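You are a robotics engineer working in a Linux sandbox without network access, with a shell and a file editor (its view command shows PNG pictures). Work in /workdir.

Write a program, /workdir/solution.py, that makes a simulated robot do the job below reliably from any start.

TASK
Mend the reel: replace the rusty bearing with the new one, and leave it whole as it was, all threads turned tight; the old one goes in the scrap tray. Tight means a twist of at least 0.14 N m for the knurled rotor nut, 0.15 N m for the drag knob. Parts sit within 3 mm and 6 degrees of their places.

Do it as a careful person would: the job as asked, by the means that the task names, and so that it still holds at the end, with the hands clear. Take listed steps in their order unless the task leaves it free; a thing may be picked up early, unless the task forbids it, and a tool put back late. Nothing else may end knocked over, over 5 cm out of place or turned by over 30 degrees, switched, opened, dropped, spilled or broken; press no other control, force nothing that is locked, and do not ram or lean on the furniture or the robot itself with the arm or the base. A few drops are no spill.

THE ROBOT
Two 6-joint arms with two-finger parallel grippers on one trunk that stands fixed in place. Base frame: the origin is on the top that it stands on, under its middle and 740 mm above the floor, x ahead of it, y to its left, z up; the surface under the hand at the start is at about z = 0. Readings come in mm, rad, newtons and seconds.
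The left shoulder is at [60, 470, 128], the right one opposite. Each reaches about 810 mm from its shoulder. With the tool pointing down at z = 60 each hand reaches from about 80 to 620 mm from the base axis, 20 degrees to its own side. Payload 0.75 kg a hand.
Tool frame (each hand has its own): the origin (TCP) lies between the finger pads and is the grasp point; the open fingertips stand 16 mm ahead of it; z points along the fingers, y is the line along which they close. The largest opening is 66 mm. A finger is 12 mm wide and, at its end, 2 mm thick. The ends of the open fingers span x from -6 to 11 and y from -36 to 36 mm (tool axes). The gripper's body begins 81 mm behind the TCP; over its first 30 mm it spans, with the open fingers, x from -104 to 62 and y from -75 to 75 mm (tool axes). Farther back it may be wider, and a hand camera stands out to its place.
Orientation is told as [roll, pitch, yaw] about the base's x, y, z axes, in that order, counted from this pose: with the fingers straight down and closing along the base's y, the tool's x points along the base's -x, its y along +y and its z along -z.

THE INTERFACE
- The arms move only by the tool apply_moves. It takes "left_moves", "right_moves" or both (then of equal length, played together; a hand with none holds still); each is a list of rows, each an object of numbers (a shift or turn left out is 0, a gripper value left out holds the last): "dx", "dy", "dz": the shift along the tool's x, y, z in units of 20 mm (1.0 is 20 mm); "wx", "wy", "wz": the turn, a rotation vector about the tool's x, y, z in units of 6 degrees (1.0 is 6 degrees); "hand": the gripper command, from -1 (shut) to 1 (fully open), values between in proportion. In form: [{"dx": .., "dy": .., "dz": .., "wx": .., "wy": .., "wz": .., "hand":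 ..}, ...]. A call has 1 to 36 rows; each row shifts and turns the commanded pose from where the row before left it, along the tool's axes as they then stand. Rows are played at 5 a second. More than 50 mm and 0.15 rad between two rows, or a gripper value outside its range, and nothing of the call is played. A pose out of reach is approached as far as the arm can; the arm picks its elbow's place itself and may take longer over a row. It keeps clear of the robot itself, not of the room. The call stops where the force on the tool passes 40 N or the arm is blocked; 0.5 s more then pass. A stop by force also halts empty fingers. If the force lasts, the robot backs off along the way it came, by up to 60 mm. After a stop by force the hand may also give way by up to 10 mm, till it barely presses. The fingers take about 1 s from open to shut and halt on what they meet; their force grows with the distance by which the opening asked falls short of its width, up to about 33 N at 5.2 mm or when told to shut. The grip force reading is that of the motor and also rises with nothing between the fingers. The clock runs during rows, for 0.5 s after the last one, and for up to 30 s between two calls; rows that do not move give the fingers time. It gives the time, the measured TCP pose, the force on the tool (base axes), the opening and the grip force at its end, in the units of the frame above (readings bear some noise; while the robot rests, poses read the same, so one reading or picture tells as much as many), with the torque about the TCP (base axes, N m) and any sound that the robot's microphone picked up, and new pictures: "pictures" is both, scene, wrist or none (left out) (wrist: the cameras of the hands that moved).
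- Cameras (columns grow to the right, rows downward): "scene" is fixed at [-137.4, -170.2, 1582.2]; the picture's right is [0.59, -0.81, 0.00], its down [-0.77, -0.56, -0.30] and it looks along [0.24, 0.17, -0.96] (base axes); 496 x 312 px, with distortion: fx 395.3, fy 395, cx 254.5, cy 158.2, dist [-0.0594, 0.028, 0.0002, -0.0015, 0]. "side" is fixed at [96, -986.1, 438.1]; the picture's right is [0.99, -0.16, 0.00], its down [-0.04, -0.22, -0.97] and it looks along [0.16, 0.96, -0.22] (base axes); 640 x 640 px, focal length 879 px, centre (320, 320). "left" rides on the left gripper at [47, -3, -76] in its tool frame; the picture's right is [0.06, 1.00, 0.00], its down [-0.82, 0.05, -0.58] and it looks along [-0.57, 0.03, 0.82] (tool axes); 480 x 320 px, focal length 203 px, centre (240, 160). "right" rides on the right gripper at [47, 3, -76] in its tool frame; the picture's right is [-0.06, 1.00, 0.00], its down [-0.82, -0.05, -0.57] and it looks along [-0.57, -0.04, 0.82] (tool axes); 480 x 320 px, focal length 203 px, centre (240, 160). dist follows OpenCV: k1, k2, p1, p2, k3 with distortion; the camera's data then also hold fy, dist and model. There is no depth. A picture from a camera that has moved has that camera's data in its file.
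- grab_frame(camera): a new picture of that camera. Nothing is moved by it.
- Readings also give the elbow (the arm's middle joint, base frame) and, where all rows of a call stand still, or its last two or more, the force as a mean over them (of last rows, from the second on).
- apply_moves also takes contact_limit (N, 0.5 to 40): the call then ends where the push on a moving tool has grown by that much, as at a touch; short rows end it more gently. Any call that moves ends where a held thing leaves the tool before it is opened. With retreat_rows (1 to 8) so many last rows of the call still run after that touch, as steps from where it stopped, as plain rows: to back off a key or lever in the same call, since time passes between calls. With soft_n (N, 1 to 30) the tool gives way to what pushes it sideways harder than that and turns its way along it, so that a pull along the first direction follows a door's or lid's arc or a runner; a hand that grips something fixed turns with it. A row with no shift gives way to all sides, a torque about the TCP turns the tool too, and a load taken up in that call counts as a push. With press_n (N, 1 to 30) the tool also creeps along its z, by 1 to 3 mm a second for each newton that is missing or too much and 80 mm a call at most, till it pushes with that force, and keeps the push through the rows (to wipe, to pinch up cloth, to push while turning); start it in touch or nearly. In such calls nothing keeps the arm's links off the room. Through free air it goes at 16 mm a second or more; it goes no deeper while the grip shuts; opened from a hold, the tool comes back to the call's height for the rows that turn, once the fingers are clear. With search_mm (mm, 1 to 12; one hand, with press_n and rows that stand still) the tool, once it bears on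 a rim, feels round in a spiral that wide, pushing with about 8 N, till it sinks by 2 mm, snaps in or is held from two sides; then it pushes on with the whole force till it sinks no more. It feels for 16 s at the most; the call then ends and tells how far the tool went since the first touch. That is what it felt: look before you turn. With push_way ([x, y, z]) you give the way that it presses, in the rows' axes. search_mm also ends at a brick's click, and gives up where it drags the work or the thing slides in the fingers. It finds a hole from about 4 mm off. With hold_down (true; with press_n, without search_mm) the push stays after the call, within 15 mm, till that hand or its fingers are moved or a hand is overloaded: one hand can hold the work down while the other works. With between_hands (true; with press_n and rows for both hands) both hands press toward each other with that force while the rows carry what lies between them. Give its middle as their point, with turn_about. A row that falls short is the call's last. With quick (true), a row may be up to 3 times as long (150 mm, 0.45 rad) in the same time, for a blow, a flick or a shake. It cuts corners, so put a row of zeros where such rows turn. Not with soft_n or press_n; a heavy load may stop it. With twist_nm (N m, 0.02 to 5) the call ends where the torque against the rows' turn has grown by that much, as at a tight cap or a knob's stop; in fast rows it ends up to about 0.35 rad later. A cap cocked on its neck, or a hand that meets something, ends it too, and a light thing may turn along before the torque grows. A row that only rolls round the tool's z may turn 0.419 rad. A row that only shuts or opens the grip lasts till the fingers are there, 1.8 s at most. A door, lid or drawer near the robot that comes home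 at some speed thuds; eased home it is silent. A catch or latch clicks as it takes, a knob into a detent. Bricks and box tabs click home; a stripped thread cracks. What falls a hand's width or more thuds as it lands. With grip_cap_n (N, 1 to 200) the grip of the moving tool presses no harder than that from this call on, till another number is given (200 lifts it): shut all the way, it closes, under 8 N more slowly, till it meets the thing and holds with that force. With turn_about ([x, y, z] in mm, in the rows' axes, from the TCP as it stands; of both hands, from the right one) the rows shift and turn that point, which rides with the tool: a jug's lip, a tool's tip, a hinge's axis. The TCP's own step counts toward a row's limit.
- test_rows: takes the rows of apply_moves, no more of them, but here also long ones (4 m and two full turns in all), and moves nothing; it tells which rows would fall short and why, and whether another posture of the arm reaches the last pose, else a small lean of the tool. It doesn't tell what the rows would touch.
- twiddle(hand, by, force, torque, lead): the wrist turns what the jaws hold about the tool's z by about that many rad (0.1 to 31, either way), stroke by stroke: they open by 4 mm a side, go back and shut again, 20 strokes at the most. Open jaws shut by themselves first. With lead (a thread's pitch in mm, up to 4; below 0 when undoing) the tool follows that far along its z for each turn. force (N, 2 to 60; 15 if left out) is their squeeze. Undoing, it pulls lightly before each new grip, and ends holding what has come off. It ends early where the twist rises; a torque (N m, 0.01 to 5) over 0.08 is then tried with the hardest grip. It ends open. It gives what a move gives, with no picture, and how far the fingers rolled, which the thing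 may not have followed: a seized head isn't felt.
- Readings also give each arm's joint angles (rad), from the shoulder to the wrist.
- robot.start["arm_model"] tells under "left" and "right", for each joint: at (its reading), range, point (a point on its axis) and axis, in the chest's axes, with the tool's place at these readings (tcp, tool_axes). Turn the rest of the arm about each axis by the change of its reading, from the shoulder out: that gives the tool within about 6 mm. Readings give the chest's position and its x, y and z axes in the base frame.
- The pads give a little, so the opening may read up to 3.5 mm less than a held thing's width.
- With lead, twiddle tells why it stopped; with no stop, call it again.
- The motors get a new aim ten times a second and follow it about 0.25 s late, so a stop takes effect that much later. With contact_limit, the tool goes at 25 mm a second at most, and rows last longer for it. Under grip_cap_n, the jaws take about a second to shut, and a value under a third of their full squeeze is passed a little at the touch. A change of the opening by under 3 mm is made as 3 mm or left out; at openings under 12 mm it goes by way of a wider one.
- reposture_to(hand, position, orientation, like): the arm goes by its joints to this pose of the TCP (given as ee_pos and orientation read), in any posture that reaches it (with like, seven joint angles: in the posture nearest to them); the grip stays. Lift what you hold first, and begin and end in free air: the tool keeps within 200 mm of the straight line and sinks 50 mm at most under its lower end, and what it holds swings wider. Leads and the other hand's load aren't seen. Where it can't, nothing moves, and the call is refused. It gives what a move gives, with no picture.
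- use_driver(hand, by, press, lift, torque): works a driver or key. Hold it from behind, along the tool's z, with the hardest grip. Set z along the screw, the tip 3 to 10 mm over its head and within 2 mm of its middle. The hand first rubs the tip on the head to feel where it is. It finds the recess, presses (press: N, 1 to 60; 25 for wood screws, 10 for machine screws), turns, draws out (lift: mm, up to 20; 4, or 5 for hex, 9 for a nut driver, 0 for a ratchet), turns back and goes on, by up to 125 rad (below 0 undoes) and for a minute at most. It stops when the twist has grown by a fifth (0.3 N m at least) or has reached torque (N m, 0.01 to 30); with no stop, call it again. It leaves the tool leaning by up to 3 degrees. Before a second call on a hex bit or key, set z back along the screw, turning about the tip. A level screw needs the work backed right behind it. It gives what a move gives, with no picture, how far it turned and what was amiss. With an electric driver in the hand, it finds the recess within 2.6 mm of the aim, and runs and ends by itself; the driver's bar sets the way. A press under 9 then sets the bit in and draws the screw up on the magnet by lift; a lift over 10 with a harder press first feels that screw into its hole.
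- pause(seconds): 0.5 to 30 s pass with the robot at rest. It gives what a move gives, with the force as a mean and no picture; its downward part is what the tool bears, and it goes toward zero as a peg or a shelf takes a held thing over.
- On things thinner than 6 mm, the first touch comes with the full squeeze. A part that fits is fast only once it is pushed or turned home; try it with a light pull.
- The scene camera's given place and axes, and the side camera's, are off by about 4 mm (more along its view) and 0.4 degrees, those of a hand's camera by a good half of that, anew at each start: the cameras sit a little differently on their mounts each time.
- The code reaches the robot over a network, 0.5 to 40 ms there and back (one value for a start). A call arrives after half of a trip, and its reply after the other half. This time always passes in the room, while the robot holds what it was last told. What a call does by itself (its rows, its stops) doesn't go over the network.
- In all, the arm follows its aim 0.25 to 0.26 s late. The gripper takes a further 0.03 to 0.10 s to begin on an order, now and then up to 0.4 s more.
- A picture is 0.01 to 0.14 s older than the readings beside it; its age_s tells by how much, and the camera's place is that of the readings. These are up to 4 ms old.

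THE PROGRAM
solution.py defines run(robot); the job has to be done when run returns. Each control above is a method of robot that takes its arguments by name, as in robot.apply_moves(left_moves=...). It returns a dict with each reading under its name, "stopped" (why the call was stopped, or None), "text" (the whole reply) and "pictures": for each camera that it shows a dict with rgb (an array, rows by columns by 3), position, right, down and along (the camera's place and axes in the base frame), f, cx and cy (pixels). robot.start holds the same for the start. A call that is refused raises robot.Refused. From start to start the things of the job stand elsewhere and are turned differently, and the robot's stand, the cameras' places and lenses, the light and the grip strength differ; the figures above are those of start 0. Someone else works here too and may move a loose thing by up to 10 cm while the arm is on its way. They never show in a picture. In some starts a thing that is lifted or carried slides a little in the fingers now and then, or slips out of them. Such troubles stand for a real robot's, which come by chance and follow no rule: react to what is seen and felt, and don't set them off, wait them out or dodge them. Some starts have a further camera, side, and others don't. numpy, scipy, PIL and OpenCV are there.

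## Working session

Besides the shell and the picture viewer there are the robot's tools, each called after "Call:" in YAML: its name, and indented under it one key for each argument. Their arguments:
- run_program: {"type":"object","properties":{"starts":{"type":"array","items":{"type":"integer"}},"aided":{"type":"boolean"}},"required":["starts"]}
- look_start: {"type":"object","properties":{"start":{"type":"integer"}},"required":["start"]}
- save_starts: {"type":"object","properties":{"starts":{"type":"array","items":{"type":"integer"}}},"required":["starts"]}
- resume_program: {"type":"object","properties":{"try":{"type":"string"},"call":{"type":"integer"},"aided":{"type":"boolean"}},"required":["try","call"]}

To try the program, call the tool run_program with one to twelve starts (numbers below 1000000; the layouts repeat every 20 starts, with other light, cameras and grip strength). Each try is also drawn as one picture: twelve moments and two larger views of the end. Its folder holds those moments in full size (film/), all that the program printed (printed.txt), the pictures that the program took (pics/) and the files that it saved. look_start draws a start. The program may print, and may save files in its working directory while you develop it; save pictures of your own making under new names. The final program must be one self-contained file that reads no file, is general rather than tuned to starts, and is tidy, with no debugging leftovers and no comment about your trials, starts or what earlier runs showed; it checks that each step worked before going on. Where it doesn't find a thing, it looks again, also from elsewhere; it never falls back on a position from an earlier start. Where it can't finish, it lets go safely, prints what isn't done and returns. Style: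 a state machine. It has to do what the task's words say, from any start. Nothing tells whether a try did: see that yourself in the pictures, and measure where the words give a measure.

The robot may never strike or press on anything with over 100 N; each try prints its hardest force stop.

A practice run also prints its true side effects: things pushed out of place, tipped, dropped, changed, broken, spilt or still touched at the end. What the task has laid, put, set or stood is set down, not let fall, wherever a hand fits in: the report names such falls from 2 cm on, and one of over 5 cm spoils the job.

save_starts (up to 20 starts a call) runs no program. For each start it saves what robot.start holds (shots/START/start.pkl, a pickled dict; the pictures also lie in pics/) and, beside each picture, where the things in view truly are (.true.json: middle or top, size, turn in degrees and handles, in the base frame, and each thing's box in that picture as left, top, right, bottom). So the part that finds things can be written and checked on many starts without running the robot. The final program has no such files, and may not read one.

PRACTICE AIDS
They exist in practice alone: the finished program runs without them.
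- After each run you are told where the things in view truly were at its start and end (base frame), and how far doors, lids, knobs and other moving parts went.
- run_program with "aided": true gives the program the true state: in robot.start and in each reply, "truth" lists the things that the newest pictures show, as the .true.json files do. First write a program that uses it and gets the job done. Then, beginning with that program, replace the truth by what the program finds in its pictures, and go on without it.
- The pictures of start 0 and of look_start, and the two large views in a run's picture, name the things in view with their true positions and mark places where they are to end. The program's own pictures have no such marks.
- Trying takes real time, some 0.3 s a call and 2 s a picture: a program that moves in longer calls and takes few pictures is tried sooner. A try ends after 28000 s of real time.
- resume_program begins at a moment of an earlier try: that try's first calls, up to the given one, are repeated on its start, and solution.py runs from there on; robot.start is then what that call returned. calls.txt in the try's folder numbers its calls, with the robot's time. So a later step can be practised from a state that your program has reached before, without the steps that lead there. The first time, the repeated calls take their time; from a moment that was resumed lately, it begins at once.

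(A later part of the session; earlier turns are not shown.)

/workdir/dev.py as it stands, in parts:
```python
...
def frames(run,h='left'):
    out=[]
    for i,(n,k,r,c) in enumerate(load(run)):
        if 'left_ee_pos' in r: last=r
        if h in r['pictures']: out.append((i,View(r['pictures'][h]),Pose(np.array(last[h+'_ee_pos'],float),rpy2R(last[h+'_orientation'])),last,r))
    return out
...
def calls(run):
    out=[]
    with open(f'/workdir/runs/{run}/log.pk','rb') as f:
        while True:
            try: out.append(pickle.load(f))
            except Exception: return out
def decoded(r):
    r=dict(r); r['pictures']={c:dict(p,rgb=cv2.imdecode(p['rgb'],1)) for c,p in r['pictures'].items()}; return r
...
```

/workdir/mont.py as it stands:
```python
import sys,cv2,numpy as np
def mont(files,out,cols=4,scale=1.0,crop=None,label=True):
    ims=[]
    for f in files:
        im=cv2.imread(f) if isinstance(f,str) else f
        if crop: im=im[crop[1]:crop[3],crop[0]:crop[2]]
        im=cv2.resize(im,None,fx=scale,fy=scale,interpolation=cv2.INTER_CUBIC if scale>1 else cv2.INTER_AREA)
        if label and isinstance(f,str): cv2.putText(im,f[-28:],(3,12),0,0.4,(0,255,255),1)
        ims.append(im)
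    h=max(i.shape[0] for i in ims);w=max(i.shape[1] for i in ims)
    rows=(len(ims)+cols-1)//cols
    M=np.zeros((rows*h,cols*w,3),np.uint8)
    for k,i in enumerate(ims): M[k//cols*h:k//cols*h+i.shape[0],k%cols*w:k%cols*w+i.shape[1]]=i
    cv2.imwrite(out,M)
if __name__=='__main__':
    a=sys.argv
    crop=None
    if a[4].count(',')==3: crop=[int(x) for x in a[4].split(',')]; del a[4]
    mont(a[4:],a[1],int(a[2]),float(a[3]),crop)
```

Call:
run_program:
  starts: [6,8,9,10,11,12]
  aided: true

```text
start 6: the program ran to its end; ended at 174 s after 88 calls; force stops 0; side effects: none; picture: runs/019_start6/film.png
truly, at the start (base frame, mm): new bearing middle [271.0, 23.0, 8.0], turned -140.0 degrees; reel rotor middle [250.0, 134.0, 120.0], turned -90.0 degrees; loaded spool middle [250.0, 150.0, 149.0], turned -90.0 degrees; drag pack middle [250.0, 150.0, 178.0], turned -90.0 degrees; drag knob middle [250.0, 150.0, 198.0], turned -90.0 degrees; scrap tray inside top [221.0, -127.0, 4.0], turned 7.0 degrees; leaflet middle [509.0, 440.0, 133.0], turned -99.0 degrees
truly, at the end (base frame, mm):

start 8: the program ran to its end; ended at 185 s after 98 calls; force stops 0; side effects: none; picture: runs/019_start8/film.png
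truly, at the start (base frame, mm): new bearing middle [168.0, -3.0, 8.0], turned 152.0 degrees; reel rotor middle [300.0, 84.0, 120.0], turned -90.0 degrees; loaded spool middle [300.0, 100.0, 149.0], turned -90.0 degrees; drag pack middle [300.0, 100.0, 178.0], turned -90.0 degrees; drag knob middle [300.0, 100.0, 198.0], turned -90.0 degrees; scrap tray inside top [206.0, -155.0, 4.0], turned -63.0 degrees
truly, at the end (base frame, mm):

start 9: the program ran to its end; ended at 598 s after 362 calls; force stops 0; side effects: rl rusty was dropped, not set down; picture: runs/019_start9/film.png
truly, at the start (base frame, mm): new bearing middle [182.0, -80.0, 8.0], turned -145.0 degrees; reel rotor middle [300.0, 84.0, 120.0], turned -90.0 degrees; loaded spool middle [300.0, 100.0, 149.0], turned -90.0 degrees; drag pack middle [300.0, 100.0, 178.0], turned -90.0 degrees; drag knob middle [300.0, 100.0, 198.0], turned -90.0 degrees; scrap tray inside top [342.0, -91.0, 4.0], turned 178.0 degrees
truly, at the end (base frame, mm): new bearing middle [182.0, -80.0, 8.0], turned -145.0 degrees; reel rotor middle [160.0, 64.0, 30.0], turned -92.0 degrees; loaded spool middle [236.0, 246.0, 23.0], turned -90.0 degrees; drag pack middle [150.0, 239.0, 6.0], turned -100.0 degrees; knurled rotor nut middle [82.0, 137.0, 14.0], turned -133.0 degrees; drag knob middle [326.0, 251.0, 13.0], turned 120.0 degrees; rusty bearing middle [240.0, 137.0, 14.0], turned 75.0 degrees; scrap tray inside top [342.0, -91.0, 4.0], turned 178.0 degrees; leaflet middle [557.0, 456.0, 133.0], turned -98.0 degrees
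put_down: the left arm has no clear way
Not done: the rusty bearing is not in the tray; the new bearing is not at its place; the rotor is not at its place; the rotor nut is not at its place and tight; the spool is not at its place; the drag pack is not at its place; the drag knob is not at its place and tight
calls 362 t 598.3

start 10: the program ran to its end; ended at 285 s after 166 calls; force stops 0; side effects: none; picture: runs/019_start10/film.png
truly, at the start (base frame, mm): new bearing middle [239.0, -15.0, 8.0], turned 28.0 degrees; reel rotor middle [300.0, 84.0, 120.0], turned -90.0 degrees; loaded spool middle [300.0, 100.0, 149.0], turned -90.0 degrees; drag pack middle [300.0, 100.0, 178.0], turned -90.0 degrees; drag knob middle [300.0, 100.0, 198.0], turned -90.0 degrees; scrap tray inside top [156.0, -145.0, 4.0], turned -125.0 degrees; leaflet middle [535.0, 411.0, 133.0], turned -82.0 degrees
truly, at the end (base frame, mm): new bearing middle [239.0, -15.0, 8.0], turned 28.0 degrees; reel rotor middle [300.0, 84.0, 120.0], turned -90.0 degrees; loaded spool middle [300.0, 100.0, 149.0], turned -93.0 degrees; drag pack middle [288.0, 259.0, 13.0], turned -125.0 degrees; drag knob middle [309.0, 279.0, 14.0], turned -32.0 degrees; scrap tray inside top [156.0, -145.0, 4.0], turned -125.0 degrees; leaflet middle [535.0, 411.0, 133.0], turned -82.0 degrees

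start 11: the program ran to its end; ended at 434 s after 248 calls; force stops 0; side effects: none; picture: runs/019_start11/film.png
truly, at the start (base frame, mm): new bearing middle [276.0, 21.0, 8.0], turned 148.0 degrees; reel rotor middle [300.0, 84.0, 120.0], turned -90.0 degrees; loaded spool middle [300.0, 100.0, 149.0], turned -90.0 degrees; drag pack middle [300.0, 100.0, 178.0], turned -90.0 degrees; drag knob middle [300.0, 100.0, 198.0], turned -90.0 degrees; scrap tray inside top [192.0, -187.0, 4.0], turned -104.0 degrees; scrap tray middle [192.0, -187.0, 15.0], turned -104.0 degrees
truly, at the end (base frame, mm):

start 12: the program ran to its end; ended at 227 s after 121 calls; force stops 0; side effects: none; picture: runs/019_start12/film.png
truly, at the start (base frame, mm): new bearing middle [296.0, -81.0, 8.0], turned -92.0 degrees; reel rotor middle [250.0, 134.0, 120.0], turned -90.0 degrees; loaded spool middle [250.0, 150.0, 149.0], turned -90.0 degrees; drag pack middle [250.0, 150.0, 178.0], turned -90.0 degrees; drag knob middle [250.0, 150.0, 198.0], turned -90.0 degrees; scrap tray inside top [215.0, -202.0, 4.0], turned 48.0 degrees; scrap tray middle [215.0, -202.0, 15.0], turned 48.0 degrees
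truly, at the end (base frame, mm): new bearing middle [296.0, -81.0, 8.0], turned -92.0 degrees; reel rotor middle [250.0, 134.0, 120.0], turned -90.0 degrees; loaded spool middle [250.0, 149.0, 149.0], turned -90.0 degrees; drag pack middle [250.0, 149.0, 178.0], turned -90.0 degrees; drag knob middle [319.0, 263.0, 13.0], turned 4.0 degrees; scrap tray inside top [215.0, -202.0, 4.0], turned 48.0 degrees; leaflet middle [478.0, 514.0, 133.0], turned -75.0 degrees; scrap tray middle [215.0, -202.0, 15.0], turned 48.0 degrees
```

```bash
cd /workdir; grep -E "DROP|TROUBLE" runs/019_*/detail.txt | cut -c1-220; python - <<'E'
from dev import *
mont(['runs/019_start%d/film.png'%n for n in (6,8,11,12)],'v/a.jpg',2,0.65)
E
```

```text
runs/019_start10/detail.txt:DROP 91 drag knob [341.9 233.3 189.7] {'centre': [304.0, 260.0, 14.0], 'yaw': -40.0, 'tilt': 0, 'n': 91}
runs/019_start10/detail.txt:DROP 126 drag pack [281.5 202.  202.4] {'centre': [288.0, 259.0, 13.0], 'yaw': -125.0, 'tilt': 28, 'n': 126}
runs/019_start10/detail.txt:DROP 166 spool [276.3 222.3 203.2] {'centre': [300.0, 100.0, 149.0], 'yaw': -93.0, 'tilt': 0, 'n': 166}
runs/019_start11/detail.txt:DROP 90 drag knob [278.7 231.5 197.1] {'centre': [666.0, 584.0, 13.0], 'yaw': -76.0, 'tilt': 128, 'n': 90}
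runs/019_start11/detail.txt:DROP 122 drag pack [237.7 220.  203.8] {'centre': [492.0, 336.0, 9.0], 'yaw': -37.0, 'tilt': 0, 'n': 122}
runs/019_start11/detail.txt:DROP 162 spool [290.8 252.3  50.7] {'centre': [290.0, 235.0, 23.0], 'yaw': -107.0, 'tilt': 0, 'n': 162}
runs/019_start11/detail.txt:DROP 248 rotor nut [180.  203.   68.7] {'centre': [299.0, 100.0, 228.0], 'yaw': -15.0, 'tilt': 1, 'n': 235}
runs/019_start12/detail.txt:DROP 88 drag knob [303.4 269.9  42.4] {'centre': [319.0, 263.0, 13.0], 'yaw': 4.0, 'tilt': 128, 'n': 88}
runs/019_start12/detail.txt:DROP 121 drag pack [258.8 209.4 199.3] {'centre': [250.0, 149.0, 178.0], 'yaw': -90.0, 'tilt': 0, 'n': 121}
runs/019_start6/detail.txt:DROP 88 drag knob [236.5 288.3 198.2] {'centre': [250.0, 150.0, 225.0], 'yaw': 57.0, 'tilt': 1, 'n': 75}
runs/019_start8/detail.txt:DROP 98 drag knob [338.4 235.4  42.6] {'centre': [300.0, 101.0, 223.0], 'yaw': 45.0, 'tilt': 1, 'n': 85}
runs/019_start9/detail.txt:DROP 94 drag knob [341.2 233.4 191.4] {'centre': [326.0, 251.0, 13.0], 'yaw': 120.0, 'tilt': 128, 'n': 94}
runs/019_start9/detail.txt:DROP 137 drag pack [163.2 188.8  95. ] {'centre': [150.0, 239.0, 6.0], 'yaw': -100.0, 'tilt': 0, 'n': 137}
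runs/019_start9/detail.txt:DROP 179 spool [242.3 269.4  54.3] {'centre': [236.0, 246.0, 23.0], 'yaw': -90.0, 'tilt': 0, 'n': 179}
runs/019_start9/detail.txt:DROP 266 rotor nut [216.1 194.1 198.4] {'centre': [82.0, 137.0, 14.0], 'yaw': -133.0, 'tilt': 90, 'n': 266}
runs/019_start9/detail.txt:DROP 316 rotor [146.2  78.3  43.5] {'centre': [160.0, 64.0, 30.0], 'yaw': -92.0, 'tilt': 0, 'n': 316}
runs/019_start9/detail.txt:  #350 TROUBLE the left arm has no clear way
```

View /workdir/v/a.jpg

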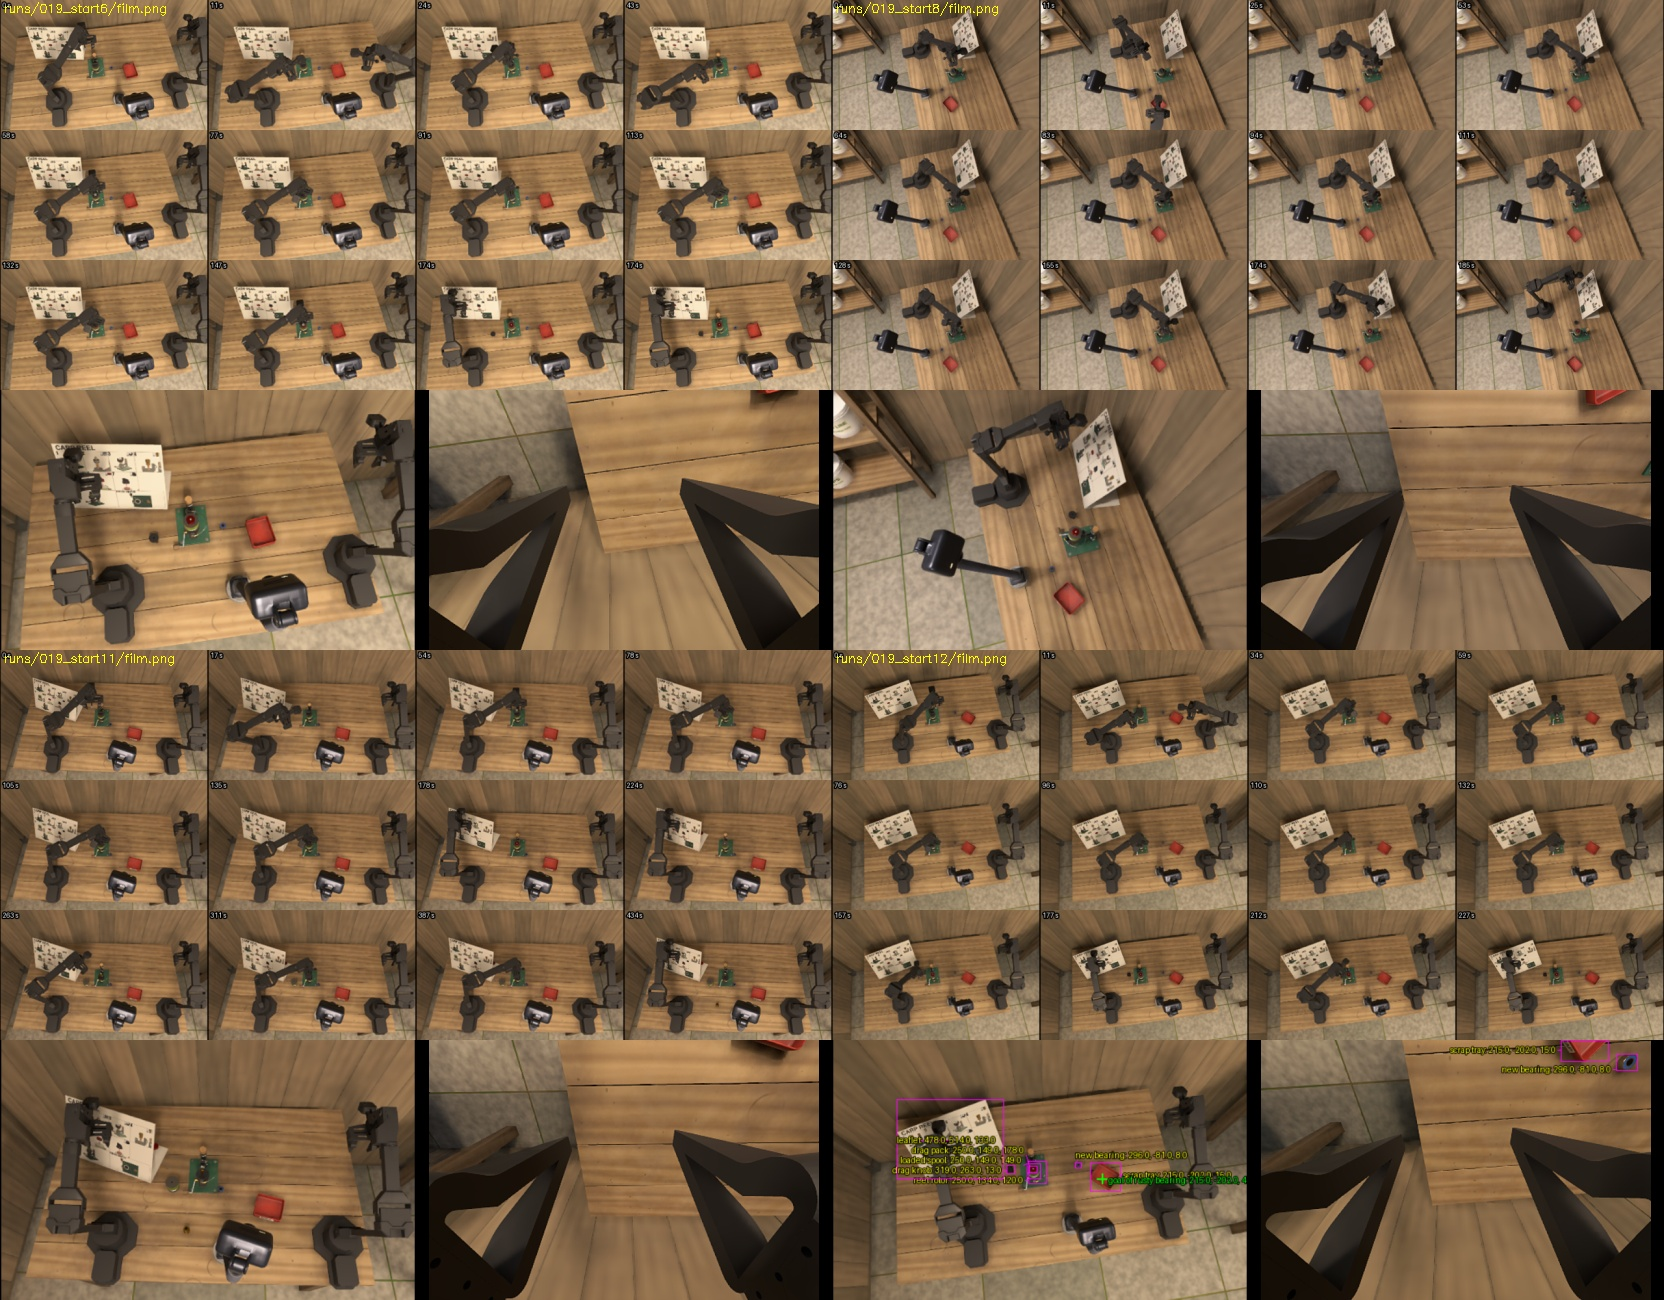

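```bash
cd /workdir; cat > g2.py <<'E'
from dev import *
ims=[]
for run,lo,hi in (('019_start9',85,100),('019_start9',257,272),('019_start9',345,362),('019_start12',80,95),('019_start10',118,133),('019_start11',235,250)):
    for n,name,k,r in calls(run):
        if lo<=n<=hi and 'left' in r.get('pictures',{}):
            im=decoded(r)['pictures']['left']['rgb'][...,::-1].copy(); cv2.putText(im,'%s %d'%(run[-7:],n),(4,16),0,.5,(0,255,255),1); ims.append(im)
print(len(ims))
ims=[cv2.resize(i,None,fx=.8,fy=.8,interpolation=cv2.INTER_AREA) for i in ims]
while len(ims)%5: ims.append(0*ims[0])
cv2.imwrite('v/a.jpg',np.vstack([np.hstack(ims[i:i+5]) for i in range(0,len(ims),5)]))
E
python g2.py
```

```text
30
```

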